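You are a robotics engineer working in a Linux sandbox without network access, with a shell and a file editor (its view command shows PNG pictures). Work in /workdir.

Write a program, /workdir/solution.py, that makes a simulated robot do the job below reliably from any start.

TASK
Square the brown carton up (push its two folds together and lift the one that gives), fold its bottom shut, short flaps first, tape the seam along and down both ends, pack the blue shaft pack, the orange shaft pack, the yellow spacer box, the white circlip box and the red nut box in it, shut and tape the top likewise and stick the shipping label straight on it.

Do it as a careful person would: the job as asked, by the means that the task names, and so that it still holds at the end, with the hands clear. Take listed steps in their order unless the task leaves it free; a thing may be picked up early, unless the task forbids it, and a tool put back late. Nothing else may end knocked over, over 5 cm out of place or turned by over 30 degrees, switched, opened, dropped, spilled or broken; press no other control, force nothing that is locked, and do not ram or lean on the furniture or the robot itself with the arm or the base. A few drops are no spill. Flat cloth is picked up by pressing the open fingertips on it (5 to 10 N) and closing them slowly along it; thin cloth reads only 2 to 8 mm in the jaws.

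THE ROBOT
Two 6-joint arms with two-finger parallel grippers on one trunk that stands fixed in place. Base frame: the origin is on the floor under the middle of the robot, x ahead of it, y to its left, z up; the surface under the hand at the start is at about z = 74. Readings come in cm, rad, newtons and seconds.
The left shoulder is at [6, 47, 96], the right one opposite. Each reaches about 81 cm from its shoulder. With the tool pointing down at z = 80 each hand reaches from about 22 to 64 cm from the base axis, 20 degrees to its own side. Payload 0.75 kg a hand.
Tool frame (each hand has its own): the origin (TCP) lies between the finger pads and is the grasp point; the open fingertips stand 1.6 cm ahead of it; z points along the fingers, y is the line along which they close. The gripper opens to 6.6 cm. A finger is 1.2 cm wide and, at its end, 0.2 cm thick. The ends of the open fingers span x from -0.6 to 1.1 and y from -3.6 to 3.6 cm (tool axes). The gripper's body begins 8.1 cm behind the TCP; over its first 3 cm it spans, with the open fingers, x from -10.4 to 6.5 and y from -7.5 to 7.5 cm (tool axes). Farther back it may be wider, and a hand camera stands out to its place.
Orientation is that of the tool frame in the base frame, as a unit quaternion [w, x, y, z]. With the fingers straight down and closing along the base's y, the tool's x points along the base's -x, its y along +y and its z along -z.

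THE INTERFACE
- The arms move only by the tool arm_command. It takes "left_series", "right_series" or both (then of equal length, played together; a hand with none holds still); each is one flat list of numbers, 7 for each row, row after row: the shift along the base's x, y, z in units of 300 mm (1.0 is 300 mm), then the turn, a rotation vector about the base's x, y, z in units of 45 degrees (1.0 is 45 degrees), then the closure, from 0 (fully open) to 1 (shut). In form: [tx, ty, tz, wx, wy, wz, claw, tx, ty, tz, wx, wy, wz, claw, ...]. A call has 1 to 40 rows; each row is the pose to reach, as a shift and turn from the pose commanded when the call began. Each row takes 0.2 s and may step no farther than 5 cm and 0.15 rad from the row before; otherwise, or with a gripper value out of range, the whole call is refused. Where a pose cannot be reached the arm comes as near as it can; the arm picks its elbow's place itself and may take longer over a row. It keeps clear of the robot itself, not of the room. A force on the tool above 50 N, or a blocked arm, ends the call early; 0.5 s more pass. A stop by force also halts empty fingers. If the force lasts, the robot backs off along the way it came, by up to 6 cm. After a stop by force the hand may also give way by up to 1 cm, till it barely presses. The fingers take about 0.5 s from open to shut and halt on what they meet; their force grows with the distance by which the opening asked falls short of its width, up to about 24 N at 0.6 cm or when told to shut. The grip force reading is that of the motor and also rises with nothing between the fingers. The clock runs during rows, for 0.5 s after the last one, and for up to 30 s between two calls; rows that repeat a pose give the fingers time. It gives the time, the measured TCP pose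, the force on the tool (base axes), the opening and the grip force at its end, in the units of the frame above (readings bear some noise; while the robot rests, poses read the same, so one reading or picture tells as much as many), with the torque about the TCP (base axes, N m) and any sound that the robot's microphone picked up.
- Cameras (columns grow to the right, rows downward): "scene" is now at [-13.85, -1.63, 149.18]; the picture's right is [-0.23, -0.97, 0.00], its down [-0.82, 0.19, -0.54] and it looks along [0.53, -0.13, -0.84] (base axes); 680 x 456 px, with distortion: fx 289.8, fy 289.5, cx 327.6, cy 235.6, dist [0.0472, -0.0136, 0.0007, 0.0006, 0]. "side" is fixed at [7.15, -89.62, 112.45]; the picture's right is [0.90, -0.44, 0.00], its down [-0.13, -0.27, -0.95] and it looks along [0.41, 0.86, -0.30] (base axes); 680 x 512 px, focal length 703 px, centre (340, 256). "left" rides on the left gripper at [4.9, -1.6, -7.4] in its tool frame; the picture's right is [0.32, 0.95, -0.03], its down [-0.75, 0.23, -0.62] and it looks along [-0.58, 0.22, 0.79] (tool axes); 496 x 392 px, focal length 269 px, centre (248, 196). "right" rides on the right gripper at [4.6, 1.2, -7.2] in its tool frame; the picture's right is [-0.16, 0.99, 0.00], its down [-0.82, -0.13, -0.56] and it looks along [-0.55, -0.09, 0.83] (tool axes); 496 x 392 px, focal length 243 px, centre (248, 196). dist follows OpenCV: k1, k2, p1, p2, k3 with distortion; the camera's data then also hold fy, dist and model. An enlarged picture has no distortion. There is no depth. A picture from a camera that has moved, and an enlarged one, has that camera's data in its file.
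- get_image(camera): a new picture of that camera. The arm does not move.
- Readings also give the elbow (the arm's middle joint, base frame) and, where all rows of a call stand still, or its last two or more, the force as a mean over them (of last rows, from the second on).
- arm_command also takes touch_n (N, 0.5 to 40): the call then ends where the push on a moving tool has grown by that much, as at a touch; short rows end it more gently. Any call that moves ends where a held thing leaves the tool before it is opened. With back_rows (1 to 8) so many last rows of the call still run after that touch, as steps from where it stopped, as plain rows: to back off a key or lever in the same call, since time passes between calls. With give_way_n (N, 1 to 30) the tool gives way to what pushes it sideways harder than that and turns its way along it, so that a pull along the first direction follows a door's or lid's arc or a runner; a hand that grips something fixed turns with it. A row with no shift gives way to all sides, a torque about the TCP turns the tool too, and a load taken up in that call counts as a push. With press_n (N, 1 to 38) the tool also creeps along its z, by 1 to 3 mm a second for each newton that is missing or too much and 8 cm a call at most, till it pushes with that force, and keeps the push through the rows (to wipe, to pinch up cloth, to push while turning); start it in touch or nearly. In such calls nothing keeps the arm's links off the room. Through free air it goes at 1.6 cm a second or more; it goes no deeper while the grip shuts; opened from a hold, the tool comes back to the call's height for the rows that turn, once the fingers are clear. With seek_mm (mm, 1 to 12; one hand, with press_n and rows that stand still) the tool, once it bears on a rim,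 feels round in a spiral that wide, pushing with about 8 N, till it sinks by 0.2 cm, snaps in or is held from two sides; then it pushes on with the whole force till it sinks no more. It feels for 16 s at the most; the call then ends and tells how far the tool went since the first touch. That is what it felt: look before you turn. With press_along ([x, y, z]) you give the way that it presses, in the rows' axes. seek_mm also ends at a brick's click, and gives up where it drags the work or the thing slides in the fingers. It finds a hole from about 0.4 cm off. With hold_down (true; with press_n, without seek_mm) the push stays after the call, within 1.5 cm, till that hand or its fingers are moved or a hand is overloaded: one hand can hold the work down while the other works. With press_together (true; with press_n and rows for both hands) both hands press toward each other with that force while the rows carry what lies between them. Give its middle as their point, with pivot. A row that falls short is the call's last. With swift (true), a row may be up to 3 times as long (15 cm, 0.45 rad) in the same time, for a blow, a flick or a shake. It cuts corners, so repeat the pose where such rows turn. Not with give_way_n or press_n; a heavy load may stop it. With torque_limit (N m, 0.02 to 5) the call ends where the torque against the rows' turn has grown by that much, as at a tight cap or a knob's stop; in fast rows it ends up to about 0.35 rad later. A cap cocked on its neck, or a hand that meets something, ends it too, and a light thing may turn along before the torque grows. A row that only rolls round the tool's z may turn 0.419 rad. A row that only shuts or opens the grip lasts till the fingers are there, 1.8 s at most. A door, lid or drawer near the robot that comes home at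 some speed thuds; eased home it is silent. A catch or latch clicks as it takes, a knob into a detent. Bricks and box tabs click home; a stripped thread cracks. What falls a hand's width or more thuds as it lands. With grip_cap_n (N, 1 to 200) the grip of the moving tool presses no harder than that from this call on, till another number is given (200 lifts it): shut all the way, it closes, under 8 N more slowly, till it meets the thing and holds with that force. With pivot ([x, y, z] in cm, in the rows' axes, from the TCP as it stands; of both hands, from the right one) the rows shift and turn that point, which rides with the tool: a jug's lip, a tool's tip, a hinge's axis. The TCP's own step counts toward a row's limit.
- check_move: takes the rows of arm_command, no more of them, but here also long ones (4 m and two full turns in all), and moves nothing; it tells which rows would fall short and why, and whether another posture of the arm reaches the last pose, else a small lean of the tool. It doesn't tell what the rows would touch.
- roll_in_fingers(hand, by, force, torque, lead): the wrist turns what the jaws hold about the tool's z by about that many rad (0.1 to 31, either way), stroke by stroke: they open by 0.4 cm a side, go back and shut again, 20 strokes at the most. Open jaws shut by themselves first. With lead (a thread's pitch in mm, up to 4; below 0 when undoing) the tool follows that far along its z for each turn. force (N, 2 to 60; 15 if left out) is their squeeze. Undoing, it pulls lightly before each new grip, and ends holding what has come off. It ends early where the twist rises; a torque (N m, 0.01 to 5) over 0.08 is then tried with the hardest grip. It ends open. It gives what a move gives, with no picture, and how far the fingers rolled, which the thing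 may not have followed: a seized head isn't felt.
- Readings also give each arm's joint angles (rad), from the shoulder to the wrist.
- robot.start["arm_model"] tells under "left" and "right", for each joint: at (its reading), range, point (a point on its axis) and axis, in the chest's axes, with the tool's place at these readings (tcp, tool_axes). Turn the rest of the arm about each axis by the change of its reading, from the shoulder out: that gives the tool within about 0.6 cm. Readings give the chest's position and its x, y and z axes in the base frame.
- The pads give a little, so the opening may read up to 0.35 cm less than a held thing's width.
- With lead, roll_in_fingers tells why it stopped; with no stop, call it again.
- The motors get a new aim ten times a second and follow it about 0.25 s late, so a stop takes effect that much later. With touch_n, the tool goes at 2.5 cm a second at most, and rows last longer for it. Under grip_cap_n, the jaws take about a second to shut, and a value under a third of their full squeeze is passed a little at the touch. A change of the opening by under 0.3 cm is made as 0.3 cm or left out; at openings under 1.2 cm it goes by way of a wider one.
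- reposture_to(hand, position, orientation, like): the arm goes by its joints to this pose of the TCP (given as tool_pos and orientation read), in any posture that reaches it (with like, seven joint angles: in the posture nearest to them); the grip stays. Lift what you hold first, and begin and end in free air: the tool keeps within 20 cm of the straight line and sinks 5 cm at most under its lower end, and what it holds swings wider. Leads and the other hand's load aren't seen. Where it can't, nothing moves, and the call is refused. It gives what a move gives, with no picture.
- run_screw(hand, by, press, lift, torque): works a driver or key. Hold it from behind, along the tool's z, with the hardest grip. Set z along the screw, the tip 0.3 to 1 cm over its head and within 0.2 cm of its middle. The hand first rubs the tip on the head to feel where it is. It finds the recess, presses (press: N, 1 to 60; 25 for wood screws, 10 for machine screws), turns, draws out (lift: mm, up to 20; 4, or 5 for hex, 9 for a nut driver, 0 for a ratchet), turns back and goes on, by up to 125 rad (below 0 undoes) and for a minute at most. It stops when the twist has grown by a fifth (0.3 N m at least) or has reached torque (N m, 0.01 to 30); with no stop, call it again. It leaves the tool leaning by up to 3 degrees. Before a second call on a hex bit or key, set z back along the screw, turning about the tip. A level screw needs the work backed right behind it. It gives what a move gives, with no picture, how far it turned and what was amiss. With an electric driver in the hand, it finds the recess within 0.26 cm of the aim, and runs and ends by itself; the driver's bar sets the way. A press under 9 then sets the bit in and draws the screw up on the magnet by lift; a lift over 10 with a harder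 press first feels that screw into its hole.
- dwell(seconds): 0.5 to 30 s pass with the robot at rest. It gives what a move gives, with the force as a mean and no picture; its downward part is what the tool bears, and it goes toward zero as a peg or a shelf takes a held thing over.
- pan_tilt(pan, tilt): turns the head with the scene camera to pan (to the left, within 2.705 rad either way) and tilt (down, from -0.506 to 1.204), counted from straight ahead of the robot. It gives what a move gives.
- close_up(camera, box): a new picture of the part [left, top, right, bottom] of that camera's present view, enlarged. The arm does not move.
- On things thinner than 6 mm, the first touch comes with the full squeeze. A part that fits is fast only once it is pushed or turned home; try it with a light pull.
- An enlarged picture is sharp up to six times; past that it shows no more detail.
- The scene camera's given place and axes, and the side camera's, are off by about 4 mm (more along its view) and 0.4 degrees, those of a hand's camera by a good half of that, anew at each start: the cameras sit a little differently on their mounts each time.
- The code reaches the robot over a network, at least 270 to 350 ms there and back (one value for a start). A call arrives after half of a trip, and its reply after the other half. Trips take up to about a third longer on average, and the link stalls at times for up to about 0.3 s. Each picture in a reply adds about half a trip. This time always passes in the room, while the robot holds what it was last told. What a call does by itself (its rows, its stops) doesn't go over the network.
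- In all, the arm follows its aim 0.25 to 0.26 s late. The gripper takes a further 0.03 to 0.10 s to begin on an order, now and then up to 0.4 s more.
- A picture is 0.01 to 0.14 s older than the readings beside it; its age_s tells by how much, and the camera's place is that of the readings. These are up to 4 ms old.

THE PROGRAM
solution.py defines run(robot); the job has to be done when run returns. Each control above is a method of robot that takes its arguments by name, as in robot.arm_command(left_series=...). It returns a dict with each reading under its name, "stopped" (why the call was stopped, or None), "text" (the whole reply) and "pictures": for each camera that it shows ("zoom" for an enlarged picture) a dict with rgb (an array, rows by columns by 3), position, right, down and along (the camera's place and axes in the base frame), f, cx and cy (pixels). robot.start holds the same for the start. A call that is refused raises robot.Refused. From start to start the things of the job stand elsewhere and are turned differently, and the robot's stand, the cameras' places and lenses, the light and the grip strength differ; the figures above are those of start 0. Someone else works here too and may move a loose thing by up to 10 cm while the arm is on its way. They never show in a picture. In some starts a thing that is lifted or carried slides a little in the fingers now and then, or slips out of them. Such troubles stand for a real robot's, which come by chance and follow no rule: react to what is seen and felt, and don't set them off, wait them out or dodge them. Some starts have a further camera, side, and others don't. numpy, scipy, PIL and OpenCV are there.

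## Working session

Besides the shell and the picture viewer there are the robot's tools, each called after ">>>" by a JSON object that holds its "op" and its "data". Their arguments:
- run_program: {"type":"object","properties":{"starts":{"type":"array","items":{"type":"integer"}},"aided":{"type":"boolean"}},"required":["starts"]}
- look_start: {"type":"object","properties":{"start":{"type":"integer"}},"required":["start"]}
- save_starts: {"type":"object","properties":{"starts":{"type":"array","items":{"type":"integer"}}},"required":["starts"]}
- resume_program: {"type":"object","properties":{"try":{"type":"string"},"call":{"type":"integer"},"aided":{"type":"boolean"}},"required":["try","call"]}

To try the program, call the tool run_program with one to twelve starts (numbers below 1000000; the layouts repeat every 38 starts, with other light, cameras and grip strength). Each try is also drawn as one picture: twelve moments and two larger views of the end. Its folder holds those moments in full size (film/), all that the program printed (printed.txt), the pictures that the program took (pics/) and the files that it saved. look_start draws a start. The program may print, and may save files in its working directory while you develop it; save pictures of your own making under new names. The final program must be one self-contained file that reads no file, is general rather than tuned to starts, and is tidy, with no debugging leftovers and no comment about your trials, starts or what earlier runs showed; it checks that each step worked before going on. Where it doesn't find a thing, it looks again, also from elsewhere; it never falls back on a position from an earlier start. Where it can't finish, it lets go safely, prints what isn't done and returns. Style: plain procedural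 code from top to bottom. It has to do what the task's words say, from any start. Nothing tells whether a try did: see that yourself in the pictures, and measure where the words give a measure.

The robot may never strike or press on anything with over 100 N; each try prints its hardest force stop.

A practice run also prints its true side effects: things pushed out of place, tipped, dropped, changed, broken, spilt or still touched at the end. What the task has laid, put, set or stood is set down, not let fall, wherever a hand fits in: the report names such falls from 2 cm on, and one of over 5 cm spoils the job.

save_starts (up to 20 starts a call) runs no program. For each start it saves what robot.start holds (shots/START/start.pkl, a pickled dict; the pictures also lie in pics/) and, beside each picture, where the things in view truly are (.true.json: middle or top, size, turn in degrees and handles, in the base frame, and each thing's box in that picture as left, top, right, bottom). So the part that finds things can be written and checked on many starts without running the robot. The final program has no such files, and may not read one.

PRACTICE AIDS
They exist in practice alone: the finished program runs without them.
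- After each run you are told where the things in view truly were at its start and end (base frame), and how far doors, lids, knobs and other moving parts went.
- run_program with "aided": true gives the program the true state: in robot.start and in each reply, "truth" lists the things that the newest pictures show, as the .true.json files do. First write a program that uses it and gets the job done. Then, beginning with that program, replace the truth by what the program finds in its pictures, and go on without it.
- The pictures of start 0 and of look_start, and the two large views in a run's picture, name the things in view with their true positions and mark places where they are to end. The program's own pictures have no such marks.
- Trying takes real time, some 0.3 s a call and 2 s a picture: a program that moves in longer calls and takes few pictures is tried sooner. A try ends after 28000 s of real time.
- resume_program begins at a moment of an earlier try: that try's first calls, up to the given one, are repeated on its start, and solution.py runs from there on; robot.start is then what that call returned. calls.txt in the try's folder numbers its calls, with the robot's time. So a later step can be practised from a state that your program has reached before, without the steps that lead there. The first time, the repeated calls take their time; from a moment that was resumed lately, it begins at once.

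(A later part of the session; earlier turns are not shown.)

```bash
cd /workdir && ls && ls prog tools exp src && wc -l prog/*.py && cat prog/a_core.py
```

```text
exp
pics
prog
runs
shots
solution.py
src
start0
tools
v
exp:
e1.py
e10.py
e11.py
e12.py
e13.py
e14.py
e15.py
e16.py
e17.py
e18.py
e19.py
e2.py
e20.py
e21.py
e22.py
e23.py
e24.py
e25.py
e26.py
e27.py
e28.py
e29.py
e3.py
e30.py
e31.py
e32.py
e33.py
e34.py
e35.py
e36.py
e37.py
e38.py
e39.py
e4.py
e40.py
e41.py
e42.py
e43.py
e44.py
e45.py
e46.py
e47.py
e48.py
e49.py
e5.py
e50.py
e6.py
e7.py
e8.py
e9.py
f1.py

prog:
a_core.py
b_look.py
dev.py

src:
lib0.py
steps.py

tools:
build.py
cal1.py
cal2.py
dry.py
dry2.py
env.py
fitk.py
geo.py
last.sh
lay.py
mk.py
mont.py
scan.py
tq.py
  496 prog/a_core.py
   54 prog/b_look.py
   51 prog/dev.py
  601 total
"""Squares a carton up, shuts and tapes its bottom, packs it, shuts and tapes its top, and labels it.

Lengths are in cm, forces in newtons and angles in degrees, but joint angles in rad.
A hand's pose is (point between the fingertips, tool axes as columns, opening).
A carton's axes are u (along it, toward the right arm), w (across it, away from the robot) and Z.
"""
import itertools
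import re

import cv2
import numpy as np
from scipy.optimize import least_squares
from scipy.spatial.transform import Rotation

X, Y, Z = np.eye(3)
FLAT = np.array([1.0, 1.0, 0.0])
HANDS = ("left", "right")
OTHER = {"left": "right", "right": "left"}
SIDE = {"left": 1.0, "right": -1.0}

link = {}     # the robot and its latest readings
arms = {}     # for each hand: where it was sent, how it is calibrated and what it holds
world = {}    # what has been found out about the workplace
solids = {}   # what the arms keep clear of: name -> (middle, axes, half sizes)


class Trouble(Exception):
    """A step did not work out."""


class Slipped(Trouble):
    """What a hand held has left it."""


# ------------------------------------------------------------------ geometry

def unit(v):
    return np.asarray(v, float) / np.linalg.norm(v, axis=-1, keepdims=True)


def length(v):
    return np.linalg.norm(v, axis=-1)


def cos_sin(angle):
    return np.cos(np.radians(angle)), np.sin(np.radians(angle))


def matrix_of(rotation_vector):
    return Rotation.from_rotvec(rotation_vector).as_matrix()


def vector_of(rotation_matrix):
    return Rotation.from_matrix(rotation_matrix).as_rotvec()


def turn(axis, angle):
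    return matrix_of(unit(axis) * np.radians(angle))


def angle_between(a, b):
    """Angle in rad between two sets of axes."""
    return np.arccos(np.clip(((a * b).sum((-1, -2)) - 1) / 2, -1, 1))


def heading(yaw):
    return np.array([*cos_sin(yaw), 0.0])


def yaw_of(direction):
    return np.degrees(np.arctan2(direction[1], direction[0]))


def lean(toward, angle):
    """Straight down, swung toward a level direction."""
    c, s = cos_sin(angle)
    return s * unit(toward) - c * Z


def tool(z, x=None, y=None):
    """Tool axes with the fingers along z and with x or y as near as can be to the one given."""
    z = unit(z)
    x = unit(np.cross(y, z) if x is None else x - z * (z @ x))
    return np.column_stack([x, np.cross(z, x), z])


# ------------------------------------------------------------------ the arms' model

UPPER_ARM, FOREARM, ELBOW_KINK = 30.59, 30.0, 0.196
TCP_TO_TIP = np.array([0.25, 0.0, 1.6])
WRIST_TO_TIP = TCP_TO_TIP + 19.97 * Z
FULL_OPENING = 6.6
JOINT_LOW = np.array([-3.054, -1.815, 0.58, -3.054, -1.832, -3.054])
JOINT_HIGH = np.array([3.054, 1.221, 3.0, 3.054, 2.199, 3.054])
JOINT_STIFFNESS = np.array([200.0, 250.0, 420.0, 110.0, 200.0, 20.0])
AS_BUILT = np.zeros(11)   # a calibration: six joint offsets, the shoulder's shift and its tilt

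# Balls (x, y, z from the fingertips, radius) that fill a finger and the rest of the hand.
FINGER_BALLS = np.array([[0, 0.2, -0.4, 0.45], [0, 0.6, -2.6, 1.0], [-0.2, 1.1, -5.2, 1.7], [-0.2, 1.2, -7.8, 2.2]])
HAND_BALLS = np.array([[x, y, -11.0, 1.35] for x in (-2.2, 1.8) for y in (-6.2, -2.1, 2.1, 6.2)]
                      + [[4.6, -1.2, -9.6, 1.6], [4.6, 1.2, -9.6, 1.6], [-9.3, 0, -13.2, 3.0], [-4.5, 0, -15.5, 3.0],
                         [0, 0, -14.5, 3.3], [0, 0, -18.0, 3.3], [0, 0, -21.6, 3.5]])
FOREARM_BALLS = np.array([[0.22, 5.0], [0.45, 3.5], [0.65, 3.0], [0.82, 3.0], [1.0, 4.0]])   # share of the way to the elbow, radius


def shoulder(hand):
    return np.array([6.0, 47.0 * SIDE[hand], 96.0])


def joint_turn(axis, angles):
    i, j = (axis + 1) % 3, (axis + 2) % 3
    m = np.zeros(np.shape(angles) + (3, 3))
    m[..., axis, axis] = 1
    m[..., i, i] = m[..., j, j] = np.cos(angles)
    m[..., j, i] = np.sin(angles)
    m[..., i, j] = -m[..., j, i]
    return m


def arm_points(hand, joints, calibration=None):
    """Fingertip point, tool axes, wrist and elbow for one posture or for rows of postures."""
    cal = arms[hand]["calibration"] if calibration is None else calibration
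    q = np.moveaxis(joints + cal[:6], -1, 0)
    waist = matrix_of([cal[9], cal[10], 0]) @ joint_turn(2, -SIDE[hand] * q[0])
    elbow = shoulder(hand) + cal[6:9] + (waist @ joint_turn(1, q[1] + ELBOW_KINK))[..., 2] * UPPER_ARM
    forearm = waist @ joint_turn(1, q[1] + q[2])
    wrist = elbow + forearm[..., 2] * FOREARM
    axes = forearm @ joint_turn(2, -SIDE[hand] * q[3]) @ joint_turn(1, q[4]) @ joint_turn(2, -SIDE[hand] * q[5])
    return wrist + axes @ WRIST_TO_TIP, axes, wrist, elbow


def postures_for(hand, tips, axes):
    """Both wrist postures for each of n poses (n, 2, 6); too far a pose gives a straight elbow."""
    cal, sign = arms[hand]["calibration"], -SIDE[hand]
    base = matrix_of([cal[9], cal[10], 0])
    out = (tips - axes @ WRIST_TO_TIP - shoulder(hand) - cal[6:9]) @ base
    reach = np.clip(length(out), 1.0, UPPER_ARM + FOREARM - 1e-6)
    azimuth, slope = np.arctan2(out[:, 1], out[:, 0]), np.arctan2(length(out[:, :2]), out[:, 2])
    upper = slope - np.arccos((UPPER_ARM ** 2 + reach ** 2 - FOREARM ** 2) / (2 * UPPER_ARM * reach)) - ELBOW_KINK
    fore = slope + np.arccos((FOREARM ** 2 + reach ** 2 - UPPER_ARM ** 2) / (2 * FOREARM * reach))
    m = np.swapaxes(base @ joint_turn(2, azimuth) @ joint_turn(1, fore), 1, 2) @ axes
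    both = [[sign * azimuth, upper, fore - upper, sign * np.arctan2(flip * m[:, 1, 2], flip * m[:, 0, 2]),
             flip * np.arccos(np.clip(m[:, 2, 2], -1, 1)), sign * np.arctan2(flip * m[:, 2, 1], -flip * m[:, 2, 0])]
            for flip in (1, -1)]
    return (np.moveaxis(np.array(both), -1, 0) - cal[:6] + np.pi) % (2 * np.pi) - np.pi


def joint_margin(joints):
    return np.minimum(joints - JOINT_LOW, JOINT_HIGH - joints).min(-1)


def point_rates(hand, joints, offset):
    """A point that rides on the tool, and how far it goes per rad of each joint (n, 3, 6)."""
    tips, axes = arm_points(hand, joints[:, None] + 1e-5 * np.eye(7, 6))[:2]
    points = tips + axes @ offset
    return points[:, 6], np.swapaxes(points[:, :6] - points[:, 6:], 1, 2) / 1e-5


def arm_balls(hand, joints, opening):
    """Middles (n, k, 3) and radii (k) of balls that fill the hand, what it holds and the forearm."""
    tips, axes, wrist, elbow = arm_points(hand, joints)
    finger = FINGER_BALLS + [0, opening / 2, 0, 0]
    balls = np.vstack([finger, finger * [1, -1, 1, 1], HAND_BALLS, arms[hand]["load"]])
    on_hand = tips[:, None] + balls[:, :3] @ np.swapaxes(axes, 1, 2)
    on_forearm = wrist[:, None] + FOREARM_BALLS[:, :1] * (elbow - wrist)[:, None]
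    return np.concatenate([on_hand, on_forearm], 1), np.r_[balls[:, 3], FOREARM_BALLS[:, 1]]


def gap_to_solid(points, solid):
    middle, axes, half = solid
    beyond = np.abs((points - middle) @ axes) - half
    return length(np.maximum(beyond, 0)) + np.minimum(beyond.max(-1), 0)


def clearance(hand, joints, opening, ignore=()):
    """For each posture, the least gap between the arm and the table, the robot and all solids."""
    points, radii = arm_balls(hand, joints, opening)
    x, y, z = np.moveaxis(points, -1, 0)
    platform = np.hypot(np.maximum(x - 18, 0), np.maximum(z - 83.5, 0))
    turrets = np.hypot(np.maximum(np.hypot(x - 6, np.abs(y) - 47) - 8.7, 0), np.maximum(z - 98, 0))
    gaps = [platform - 1.2, turrets - 1.2]
    gaps += [gap_to_solid(points, solid) for name, solid in solids.items() if name not in ignore]
    if "table" not in ignore:
        gaps.append(z - world["table"])
    if OTHER[hand] not in ignore:
        other = arms[OTHER[hand]]
        others, other_radii = arm_balls(OTHER[hand], other["joints"][None], other["opening"])
        squares = (points ** 2).sum(-1)[..., None] + (others[0] ** 2).sum(-1) - 2 * points @ others[0].T
        gaps.append((np.sqrt(np.abs(squares)) - other_radii).min(-1))
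    return (np.min(gaps, 0) - radii).min(-1)


# ------------------------------------------------------------------ talking to the robot

def ask(control, **arguments):
    reply = getattr(link["robot"], control)(**arguments)
    dev_reply(control, reply)  # dev
    if "left_tool_pos" in reply:
        link["readings"] = {key: value for key, value in reply.items() if key.startswith(HANDS)}
    link["sounds"] += " ".join(re.findall(r"heard.*", reply["text"]))
    return reply


def reading(hand, name):
    return np.array(link["readings"][f"{hand}_{name}"], float)


def joints_now(hand):
    return np.delete(reading(hand, "joint angles"), 2)


def pose_now(hand):
    return arm_points(hand, joints_now(hand))[:2]


def pose_sent(hand):
    return (*arm_points(hand, arms[hand]["joints"])[:2], arms[hand]["opening"])


def as_command(hand, joints):
    """The TCP pose that the robot has to be told in order to aim its motors at these joint angles."""
    tips, axes = arm_points(hand, joints, AS_BUILT)[:2]
    return tips - axes @ TCP_TO_TIP, axes


def joint_lag(hand, joints, way):
    """How far weight and friction leave each joint from its aim, by the way (-1 to 1) that it last turned."""
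    falling = np.array([3.5, 31, 15, 5, 6, 4]) + np.multiply.outer(np.sin(joints[..., 1] + ELBOW_KINK), [0, 15, 0, 0, 0, 0])
    rising = np.array([-3.5, 1, -4, -5, -4, -6])
    return (falling * (1 - way) + rising * (1 + way)) / 2000


def restate_command(hand):
    """Makes the commanded pose known exactly, as it is not after a stop. The hand must be in free air."""
    arm = arms[hand]
    aim = arm["joints"] - joint_lag(hand, arm["joints"], arm["way"])
    point, axes = as_command(hand, aim)
    try:
        reply = ask("reposture_to", hand=hand, position=point.tolist(), like=np.insert(aim, 2, 0).tolist(),
                    orientation=np.roll(Rotation.from_matrix(axes).as_quat(), 1).tolist())
    except link["robot"].Refused:
        return
    if reply["stopped"]:
        take_stock(hand)
    else:
        arm.update(command=(point, axes), exact=True)


def take_stock(hand):
    """After a stop the arm is told to stay where it is."""
    joints, way = joints_now(hand), np.zeros(6)
    arms[hand].update(joints=joints, way=way, push=np.zeros(3), exact=False,
                      command=as_command(hand, joints - joint_lag(hand, joints, way)))


def between(rows, places):
    """Rows read off at fractional row numbers."""
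    low = np.minimum(places.astype(int), len(rows) - 2)
    share = (places - low).reshape((-1,) + (1,) * (rows.ndim - 1))
    return rows[low] * (1 - share) + rows[low + 1] * share


def split_steps(sizes):
    """Fractional row numbers that cut each step into as many parts as its size asks for."""
    return np.concatenate([[0.0]] + [k + np.arange(1, n + 1) / n for k, n in enumerate(sizes.astype(int) + 1)])


def keep_point_straight(hand, joints, places):
    """In-between postures whose first three joints keep the hand's working point on its straight line."""
    offset = arms[hand]["working point"]
    wanted = between(point_rates(hand, joints, offset)[0], places)
    joints = between(joints, places)
    for _ in range(5):
        points, rates = point_rates(hand, joints, offset)
        rates_t = np.swapaxes(rates[..., :3], 1, 2)
        joints[:, :3] += np.linalg.solve(rates_t @ rates[..., :3] + np.eye(3), rates_t @ (wanted - points)[..., None])[..., 0]
    return joints


def motor_rows(hand, joints, openings, push):
    """Rows of: motor aims, joints, ways of turning, push and opening."""
    arm = arms[hand]
    ways = [arm["way"]]
    for change in np.diff(joints, axis=0):
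        ways.append(np.clip(ways[-1] + change / 0.003, -1, 1))
    pushes = np.linspace(arm["push"], arm["push"] if push is None else push, len(joints))
    bend = np.einsum("ni,nij->nj", pushes, point_rates(hand, joints, np.zeros(3))[1]) / 100 / JOINT_STIFFNESS
    return np.column_stack([joints - joint_lag(hand, joints, np.array(ways)) + bend, joints, ways, pushes, openings])


def follow(paths, push=None, **options):
    """Takes the arms along {hand: (rows of joints, openings)}, which begin where they stand.

    push is {hand: force}: what the hand is to exert by the end, and from then on.
    """
    places = split_steps(np.max([np.abs(np.diff(joints, axis=0)).max(1) for joints, _ in paths.values()], 0) / 0.13)
    rows = {hand: motor_rows(hand, keep_point_straight(hand, joints, places), between(openings, places), (push or {}).get(hand))
            for hand, (joints, openings) in paths.items()}
    sizes = []
    for hand in paths:
        points, axes = as_command(hand, rows[hand][:, :6])
        points[0], axes[0] = arms[hand]["command"]
        sizes += [length(np.diff(points, axis=0)) / 4.6, angle_between(axes[1:], axes[:-1]) / 0.14]
    places = split_steps(np.max(sizes, 0))[1:]
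    rows = {hand: between(rows[hand], places) for hand in paths}
    done = 0
    while done < len(places):
        commands = {hand: as_command(hand, rows[hand][done:done + 40, :6]) for hand in paths}
        near = np.all([angle_between(commands[hand][1], arms[hand]["command"][1]) < 2.9 for hand in paths], 0)
        count = len(near) if near.all() else int(near.argmin())
        series = {}
        for hand, (points, axes) in commands.items():
            point, start = arms[hand]["command"]
            closure = np.clip(1 - rows[hand][done:done + 40, 21] / FULL_OPENING, 0, 1)
            table = np.column_stack([(points - point) / 30, vector_of(axes @ start.T) / (np.pi / 4), closure])
            series[f"{hand}_series"] = table[:count].ravel().tolist()
        reply = ask("arm_command", **series, **options)
        stop = reply["stopped"] or ("a pose was out of reach" if "out of reach" in reply["text"] else "")
        count = min([count] + [int(row) for row in re.findall(r"in row (\d+)", stop)])
        done += count
        for hand, (points, axes) in commands.items():
            row = rows[hand][done - 1]
            arms[hand].update(command=(points[count - 1], axes[count - 1]), joints=row[6:12], way=row[12:18], push=row[18:21], opening=row[21])
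            dev_moved(hand, row, stop, options)  # dev
            if stop:
                take_stock(hand)
        if "left the tool" in stop:
            if any(arms[hand]["holds"] and f"{hand} hand" in stop for hand in paths):
                raise Slipped(stop)
            rest = {hand: (np.vstack([arms[hand]["joints"], rows[hand][done - 1:, 6:12]]),
                           np.r_[arms[hand]["opening"], rows[hand][done - 1:, 21]]) for hand in paths}
            return follow(rest, {hand: rows[hand][-1, 18:21] for hand in paths}, **options)
        if stop:
            raise Trouble(stop)


# ------------------------------------------------------------------ moving

def waypoints(routes, step=2.0, swing=7.0):
    """Cuts {hand: poses} into equally many short steps: {hand: (points, axes, openings)}."""
    counts = [max(max(length(poses[k + 1][0] - poses[k][0]) / step, np.degrees(angle_between(poses[k + 1][1], poses[k][1])) / swing)
                  for poses in routes.values()) for k in range(len(next(iter(routes.values()))) - 1)]
    places = split_steps(np.array(counts) * 0.999)
    low = np.minimum(places.astype(int), len(counts) - 1)
    cut = {}
    for hand, poses in routes.items():
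        points, axes, openings = (np.array(part, float) for part in zip(*poses))
        turns = vector_of(axes[1:] @ np.swapaxes(axes[:-1], 1, 2))
        cut[hand] = (between(points, places), matrix_of(turns[low] * (places - low)[:, None]) @ axes[low], between(openings, places))
    return cut


def joint_path(hand, points, axes, start=None, slack=6.0):
    """The smoothest rows of joints through the waypoints, or None.

    The wrist may change over to its other posture where that turns the tool off its course by less than slack.
    """
    options = postures_for(hand, points, axes)
    margins = joint_margin(options)
    unfit = np.where(margins < 0.015, np.inf, np.maximum(0.15 - margins, 0))
    if np.isinf(unfit[1:].min(1)).any():
        return None
    before, after = options[:-1, :, None], options[1:, None]
    halfway = arm_points(hand, (before + after) / 2)[1]
    off = np.degrees(angle_between(halfway, axes[:-1, None, None]) + angle_between(halfway, axes[1:, None, None])
                     - angle_between(axes[:-1], axes[1:])[:, None, None]) / 2
    steps = np.where(off > slack, np.inf, np.abs(after - before).sum(-1) + 0.2 * off)
    if start is None:
        total = unfit[0] + 0.2 * np.abs(options[0] - arms[hand]["joints"]).sum(-1)
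    else:
        total = np.where(np.arange(2) == np.abs(options[0] - start).sum(-1).argmin(), 0.0, np.inf)
    came_from = []
    for k in range(len(steps)):
        sums = total[:, None] + steps[k]
        came_from.append(sums.argmin(0))
        total = sums.min(0) + unfit[k + 1]
    if np.isinf(total.min()):
        return None
    choices = [total.argmin()]
    for origin in came_from[::-1]:
        choices.append(origin[choices[-1]])
    joints = options[np.arange(len(options)), choices[::-1]]
    if start is not None:
        joints[0] = start
    return joints


def room_along(hand, poses, ignore=(), slack=6.0):
    """The least gap that the arm would have on straight lines through the poses; -99 if it cannot follow them."""
    points, axes, openings = waypoints({hand: poses + poses[-1:]}, 3.0, 10.0)[hand]
    joints = joint_path(hand, points, axes, slack=slack)
    return -99.0 if joints is None else clearance(hand, joints, openings.max(), ignore).min()


def move(step=2.0, swing=7.0, hold=0, slack=6.0, push=None, options=None, **goals):
    """Straight moves of one hand or both through lists of poses, step cm and swing degrees to a row at most."""
    routes = {hand: [pose_sent(hand)] + poses for hand, poses in goals.items()}
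    longest = max(map(len, routes.values())) + hold
    cut = waypoints({hand: poses + poses[-1:] * (longest - len(poses)) for hand, poses in routes.items()}, step, swing)
    paths = {hand: (joint_path(hand, points, axes, arms[hand]["joints"], slack), openings) for hand, (points, axes, openings) in cut.items()}
    for hand, (joints, _) in paths.items():
        if joints is None:
            dev_unreachable(hand, cut[hand])  # dev
            raise Trouble(f"the {hand} arm does not reach")
    follow(paths, push, **(options or {}))


def shifted(hand, shift, opening=None):
    """The pose that a hand was sent to, shifted."""
    point, axes, present = pose_sent(hand)
    return point + shift, axes, present if opening is None else opening


def set_jaws(opening, hands, squeeze=200):
    rows = 5 if squeeze < 24 else 3
    move(hold=rows, options={"grip_cap_n": squeeze}, **{hand: [shifted(hand, 0, opening)] for hand in hands})


def exert(**pushes):
    """Lets hands that touch something push on it with these forces."""
    move(hold=4, push=pushes, **{hand: [pose_sent(hand)] for hand in pushes})


def joint_line(corners):
    corners = np.array(corners)
    return between(corners, split_steps(np.abs(np.diff(corners, axis=0) * [1.5, 1.5, 1.2, 1, 1, 1]).max(1) / 0.12))


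def raised(hand, joints, up, back):
    """A posture with the wrist higher and nearer to the shoulder, and the hand turned much as before."""
    tip, axes, wrist, _ = arm_points(hand, joints)
    options = postures_for(hand, (tip + up * Z - back * unit((wrist - shoulder(hand)) * FLAT))[None], axes[None])[0]
    return np.clip(options[np.abs(options - joints).sum(1).argmin()], JOINT_LOW + 0.05, JOINT_HIGH - 0.05)


def travel_to_posture(hand, goal, opening):
    """Goes through free air to a posture, by way of one or two higher ones where something is in between."""
    arm = arms[hand]
    start, widest = arm["joints"], max(opening, arm["opening"])
    ends = clearance(hand, np.array([start, goal]), widest)
    if not arm["exact"] and ends[0] > 2.5:
        restate_command(hand)
    chance = np.random.default_rng(0)
    candidates = [[start, goal]]
    for size in np.linspace(6, 30, 150):
        first, second = (raised(hand, end, *chance.uniform([0, -0.3], 1) * size) for end in (start, goal))
        middle = raised(hand, start + (goal - start) * chance.uniform(0, 1, 6), *chance.uniform([0, -0.5], 1) * size)
        candidates += [[start, middle, goal], [start, first, second, goal], [start, first, middle, second, goal]]
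    candidates.sort(key=lambda corners: np.abs(np.diff(corners, axis=0)).max(1).sum())
    for wanted in (3.0, 1.2):
        for corners in candidates:
            joints = joint_line(corners)
            rows = np.arange(len(joints))
            needed = np.minimum(wanted, np.minimum(ends[0] + 0.4 * rows, ends[1] + 0.4 * rows[::-1]) - 0.6)
            if (clearance(hand, joints, widest) >= needed).all():
                openings = np.interp(rows, [0, min(4, rows[-1])], [arm["opening"], opening])
                follow({hand: (joints, openings)})
                if not arm["exact"] or np.abs(joints_now(hand) - goal).max() > 0.5:
                    restate_command(hand)
                return
    note("no way", hand, start, goal, ends)  # dev
    raise Trouble(f"the {hand} arm finds no free way")


def travel(hand, poses, slack=6.0):
    """Goes through free air to the first pose, in a posture from which the others can be followed."""
    points, axes, _ = waypoints({hand: poses + poses[-1:]}, 3.0, 10.0)[hand]
    joints = joint_path(hand, points, axes, slack=slack)
    if joints is None:
        dev_unreachable(hand, (points, axes))  # dev
        raise Trouble(f"the {hand} arm does not reach")
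    travel_to_posture(hand, joints[0], poses[0][2])


def park(hand):
    """Takes an arm out of the scene camera's view of the table."""
    travel_to_posture(hand, np.array([-0.25, -0.5, 1.75, 0.0, 1.3, 0.0]), arms[hand]["opening"])


def let_go_of_load(hand):
    arms[hand].update({"holds": False, "load": np.zeros((0, 4)), "working point": np.zeros(3)})


def wake_up(robot):
    for table in (link, arms, world, solids):
        table.clear()
    link.update(robot=robot, sounds="", readings={key: value for key, value in robot.start.items() if key.startswith(HANDS)})
    world.update(table=74.0, camera=np.zeros(6))
    for hand in HANDS:
        arms[hand] = {"calibration": AS_BUILT, "opening": FULL_OPENING}
        let_go_of_load(hand)
        take_stock(hand)
        restate_command(hand)
    for hand in HANDS:
        park(hand)
    ask("pan_tilt", pan=-0.15, tilt=0.85)
```

```bash
cd /workdir && cat prog/b_look.py prog/dev.py exp/f1.py tools/build.py tools/env.py
```

```text
# ------------------------------------------------------------------ cameras

def as_view(picture, camera):
    """A picture with its camera's place and axes (columns: right, down, along) as reported."""
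    return {"rgb": np.ascontiguousarray(picture["rgb"], np.uint8), "camera": camera,
            "place": np.array(picture["position"], float),
            "axes": np.array([picture["right"], picture["down"], picture["along"]], float).T,
            "focal": np.array([picture["f"], picture.get("fy", picture["f"])], float),
            "centre": np.array([picture["cx"], picture["cy"]], float) - 0.5,
            "dist": picture.get("dist", [0] * 5), "joints": {hand: joints_now(hand) for hand in HANDS},
            "openings": {hand: float(reading(hand, "width")) for hand in HANDS}}


def camera_pose(view, correction=None):
    """Where a view's camera is, and its axes, by the calibration."""
    hand = view["camera"]
    if hand in HANDS:
        tip, axes = arm_points(hand, view["joints"][hand])[:2]
        read_tip, read_axes = arm_points(hand, view["joints"][hand], AS_BUILT)[:2]
        return tip + axes @ read_axes.T @ (view["place"] - read_tip), axes @ read_axes.T @ view["axes"]
    correction = world["camera"] if correction is None else correction
    return view["place"] + correction[:3], matrix_of(correction[3:]) @ view["axes"]


def project(view, points, pose=None):
    """Pixels (column, row) of points, and their depths."""
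    place, axes = pose or camera_pose(view)
    local = (points - place) @ axes
    depth = np.maximum(local[..., 2], 0.5)
    x, y = local[..., 0] / depth, local[..., 1] / depth
    k1, k2, p1, p2, k3 = view["dist"]
    r2 = np.minimum(x * x + y * y, 2.5)
    radial = 1 + r2 * (k1 + r2 * (k2 + r2 * k3))
    bent = np.stack([x * radial + 2 * p1 * x * y + p2 * (r2 + 2 * x * x), y * radial + p1 * (r2 + 2 * y * y) + 2 * p2 * x * y], -1)
    return bent * view["focal"] + view["centre"], depth


def look(camera):
    view = as_view(ask("get_image", camera=camera)["pictures"][camera], camera)
    if camera == "scene":
        world["overview"] = dict(view, rgb=None, shape=view["rgb"].shape)
    return view


def look_closely(points, border):
    """An enlarged scene picture that takes in the points and a border round them."""
    overview = world["overview"]
    size = np.array(overview["shape"][1::-1], float)
    pixels, depths = project(overview, np.reshape(points, (-1, 3)))
    span = np.ptp(pixels, axis=0) + 2 * border * overview["focal"] / depths.min()
    span = size * np.clip((span / size).max(), 1 / 6, 1)
    corner = np.clip((pixels.min(0) + pixels.max(0) - span) / 2, 0, size - span)
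    box = [int(round(value)) for value in (*corner, *(corner + span))]
    return as_view(ask("close_up", camera="scene", box=box)["pictures"]["zoom"], "scene")


# ---- dev only
import pickle, base64, json, builtins, time, traceback, zlib
np.set_printoptions(precision=2, suppress=True, linewidth=220)
DEV = {'n': 0, 'truth': {}, 'clock': 0}
_log = open('log.txt', 'w'); _jl = open('joints.txt', 'w')
def _f(a):
    if isinstance(a, (float, np.floating)): return f'{a:.2f}'
    if isinstance(a, dict): return '{' + ' '.join(f'{k}:{_f(v)}' for k, v in a.items()) + '}'
    if isinstance(a, (list, tuple)): return '(' + ' '.join(_f(v) for v in a) + ')'
    return str(a)
def note(*a): builtins.print(DEV['n'], *map(_f, a), file=_log, flush=True)
def dev_reply(control, r):
    DEV['n'] += 1; DEV['clock'] = r.get('clock', DEV['clock'])
    for t in r.get('truth') or []: DEV['truth'][t['name']] = dict(t, n=DEV['n'])
    if control not in ('get_image', 'close_up', 'pan_tilt'):
        extra = [l[:170] for l in r['text'].split('\n') if l and not l.startswith(('clock', 'left_', 'right_', 'chest', 'head', 'left joints', 'right joints', 'stops so far'))]
        if extra: note('!', extra)
def dev_moved(hand, row, stop, options):
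    builtins.print(json.dumps([DEV['n'], hand, list(row), list(joints_now(hand)), list(reading(hand, 'wrist_force')), bool(stop), bool(arms[hand]['exact']), bool(arms[hand]['holds'])]), file=_jl, flush=True)
    if np.abs(joints_now(hand) - row[6:12]).max() > 0.3 and not stop: note('OFF POSTURE', hand, joints_now(hand), row[6:12])
def dev_unreachable(hand, cut):
    o = postures_for(hand, cut[0], cut[1]); m = joint_margin(o); k = m.max(1).argmin()
    note('UNREACHABLE', hand, 'now', arms[hand]['joints'], 'worst', k, len(o), cut[0][k], o[k, 0], o[k, 1], 'first', o[0, 0], 'last', o[-1, 0])
def dev_state(): return dict(arms=arms, world=world, solids=solids, DEV=DEV, link={k: v for k, v in link.items() if k != 'robot'})
def ckpt(name=''):
    pickle.dump(dev_state(), open(f"state_{DEV['n']}.pkl", 'wb')); note('CKPT', name, 't', DEV['clock'], 'cpu', time.process_time())
def dev_resume(robot):
    s = pickle.loads(zlib.decompress(base64.b64decode(STATE)))
    for k, v in s.items(): globals()[k].update(v)
    link['robot'] = robot
def dev_view(tag, view, **more):
    v = dict(view); v['rgb'] = cv2.imencode('.png', view['rgb'])[1]
    pickle.dump(dict(tag=tag, view={k: x for k, x in v.items() if k == 'rgb' or np.size(x) < 50}, **dev_state(), **more), open(f"view_{DEV['n']:04d}_{tag}.pkl", 'wb'))
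def show(tag='', hands=HANDS):
    for h in hands:
        p, R = pose_now(h); pc, Rc, _ = pose_sent(h)
        note(tag, h[0], 'p', p, 'dp', p - pc, 'dR', np.degrees(vector_of(R @ Rc.T)).round(1), 'F', reading(h, 'wrist_force'), 'w', reading(h, 'width'))
def angles(tag=''):
    T = DEV['truth']; c = T.get('brown carton')
    if c: note(tag, 'carton', c['centre'], c['yaw'], c['tilt'], '' if c['n'] == DEV['n'] else '(old)', {k[13:].replace(' flap', '').replace('bottom', 'B').replace('top', 'T').replace(' ', ''): str(t['now']) for k, t in sorted(T.items()) if 'now' in t and t['n'] == DEV['n'] and min(abs(t['now']), abs(t['now'] - 90)) > 1.5})
def dev_main(robot, job):
    try:
        if STATE: dev_resume(robot)
        for t in robot.start.get('truth') or []: DEV['truth'][t['name']] = dict(t, n=DEV['n'])
        job(robot)
    except Exception as e:
        note('CRASH', type(e).__name__, str(e)[:250], [f'{f.name}:{f.lineno}' for f in traceback.extract_tb(e.__traceback__)][1:])
        if 'Rb' in str(type(robot)): raise
    ckpt('end')
def job(robot):
    wake_up(robot); view=look('scene'); dev_view('overview',view); T=DEV['truth']
    for n,b in (('brown carton',30),('red tape gun',17),('blue shaft pack',15),('orange shaft pack',15),('white circlip box',15),('shipping label',15)):
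        if n in T: dev_view(n.split()[-2]+n.split()[-1] if 'pack' not in n else n.split()[0],look_closely(np.array(T[n]['centre'])-(8*Y if b==30 else 0),b))
    solids['things']=(np.array([55,0,74.]),np.eye(3),np.array([35,100,7.]))
    grey=cv2.cvtColor(view['rgb'],cv2.COLOR_RGB2GRAY); dark=cv2.erode(cv2.blur(grey,(3,3)),np.ones((21,21),np.uint8)); px=project(view,np.array([[x,y,74.] for x in range(30,70,4) for y in range(-60,40,4)]))[0].astype(int)
    level=0.72*np.median(grey[px[:,1].clip(0,455),px[:,0].clip(0,679)]); eye=view['place']; rng=np.random.default_rng(0); note('level',level)
    for h in HANDS:
        n=3000; tips=rng.uniform([24,-18,85],[60,38,104],(n,3))*[1,SIDE[h],1]; ray=unit(tips-eye)
        z=unit(rng.normal(size=(n,3))-0.7*Z); x=unit(-ray+0.5*rng.normal(size=(n,3))); x=unit(x-z*(x*z).sum(1)[:,None]); axes=np.stack([x,np.cross(z,x),z],-1)
        o=postures_for(h,tips,axes); Q=o[np.arange(n),np.abs(o[...,3]).argmin(1)]; p=project(view,tips)[0].astype(int).clip(0,[679,455])
        ok=(joint_margin(Q)>0.15)&(np.abs((z*ray).sum(1))<0.65)&(np.abs((axes[...,1]*ray).sum(1))<0.6)&(dark[p[:,1],p[:,0]]>level)&(z[:,2]<0.1)&(p.min(1)>30)
        Q=Q[ok]; Q=Q[clearance(h,Q,6.6)>4][:22]; note(h,ok.sum(),len(Q)); Q=list(Q)
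        while Q:
            q=Q.pop(int(np.argmin([np.abs(q-arms[h]['joints']).max() for q in Q]))); travel_to_posture(h,q,6.6)
            dev_view('tips'+h,look_closely(pose_now(h)[0],7))
        if 'brown carton' in T:
            c=T['brown carton']; u=heading(c['yaw']); w=np.cross(Z,u); C=np.array(c['centre'])
            for uu,ww in ((-8,-9),(-8,3)) if h=='left' else ((22,-9),(22,3)):
                P=C+uu*u+ww*w; d=unit((P-shoulder(h))*FLAT); R=tool(lean(SIDE[h]*u,40),y=w)
                try:
                    travel(h,[(P+12*Z,R,0),(P-2*Z,R,0)]); move(**{h:[(P+3*Z,R,0)]}); move(step=0.7,hold=1,**{h:[(P-1.5*Z,R,0)]}); show('touch',[h])
                    dev_view('touch'+h,look_closely(pose_now(h)[0],7)); dev_view('hand'+h,look(h)); move(**{h:[(P+12*Z,R,0)]})
                except Trouble as e: note(e)
        park(h)
# build.py final | build.py [exp.py|-] [run call]
import sys,base64,glob,zlib,re
src='\n\n'.join(open(f).read() for f in sorted(glob.glob('/workdir/prog/[a-z]_*.py')))
a=sys.argv[1:]
if a[:1]==['final']:
    open('/workdir/solution.py','w').write(''.join(l for l in src.splitlines(True) if not l.rstrip().endswith('# dev'))); sys.exit()
st=''
if len(a)>2: st=base64.b64encode(zlib.compress(open(glob.glob(f'/workdir/runs/{a[1]}*/state_{a[2]}.pkl')[0],'rb').read())).decode()
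job=open(a[0]).read() if a and a[0]!='-' else 'job=run\n'
open('/workdir/solution.py','w').write(src+open('/workdir/prog/dev.py').read()+f'\nSTATE={st!r}\n'+job+'\ndef run(robot): dev_main(robot, job)\n')
# exec this: program namespace for offline work
import os,sys,glob
os.makedirs('/tmp/dry',exist_ok=True); os.chdir('/tmp/dry')
for _p in sorted(glob.glob('/workdir/prog/[a-z]_*.py'))+['/workdir/prog/dev.py']: exec(compile(open(_p).read(),_p,'exec'))
os.chdir('/workdir'); STATE=''
def note(*a): print(*map(_f,a))
def dev_view(*a,**k): pass
def load(f,state=True):
    d=pickle.load(open(f,'rb'))
    if 'view' in d: d['view']['rgb']=cv2.imdecode(d['view']['rgb'],1)
    if state:
        for k in ('arms','world','solids','DEV','link'): globals()[k].clear(); globals()[k].update(d[k])
    return d
def mont(ims,cols,scale=1,out='/workdir/v/a.png'):
    ims=[cv2.resize(i,None,fx=scale,fy=scale,interpolation=cv2.INTER_AREA if scale<1 else cv2.INTER_LINEAR) for i in ims]; h=max(i.shape[0] for i in ims); w=max(i.shape[1] for i in ims)
    M=np.zeros((h*((len(ims)-1)//cols+1),w*cols,3),np.uint8)
    for k,i in enumerate(ims): M[k//cols*h:k//cols*h+i.shape[0],k%cols*w:k%cols*w+i.shape[1]]=i if i.ndim==3 else i[...,None]
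    cv2.imwrite(out,M[...,::-1])
```

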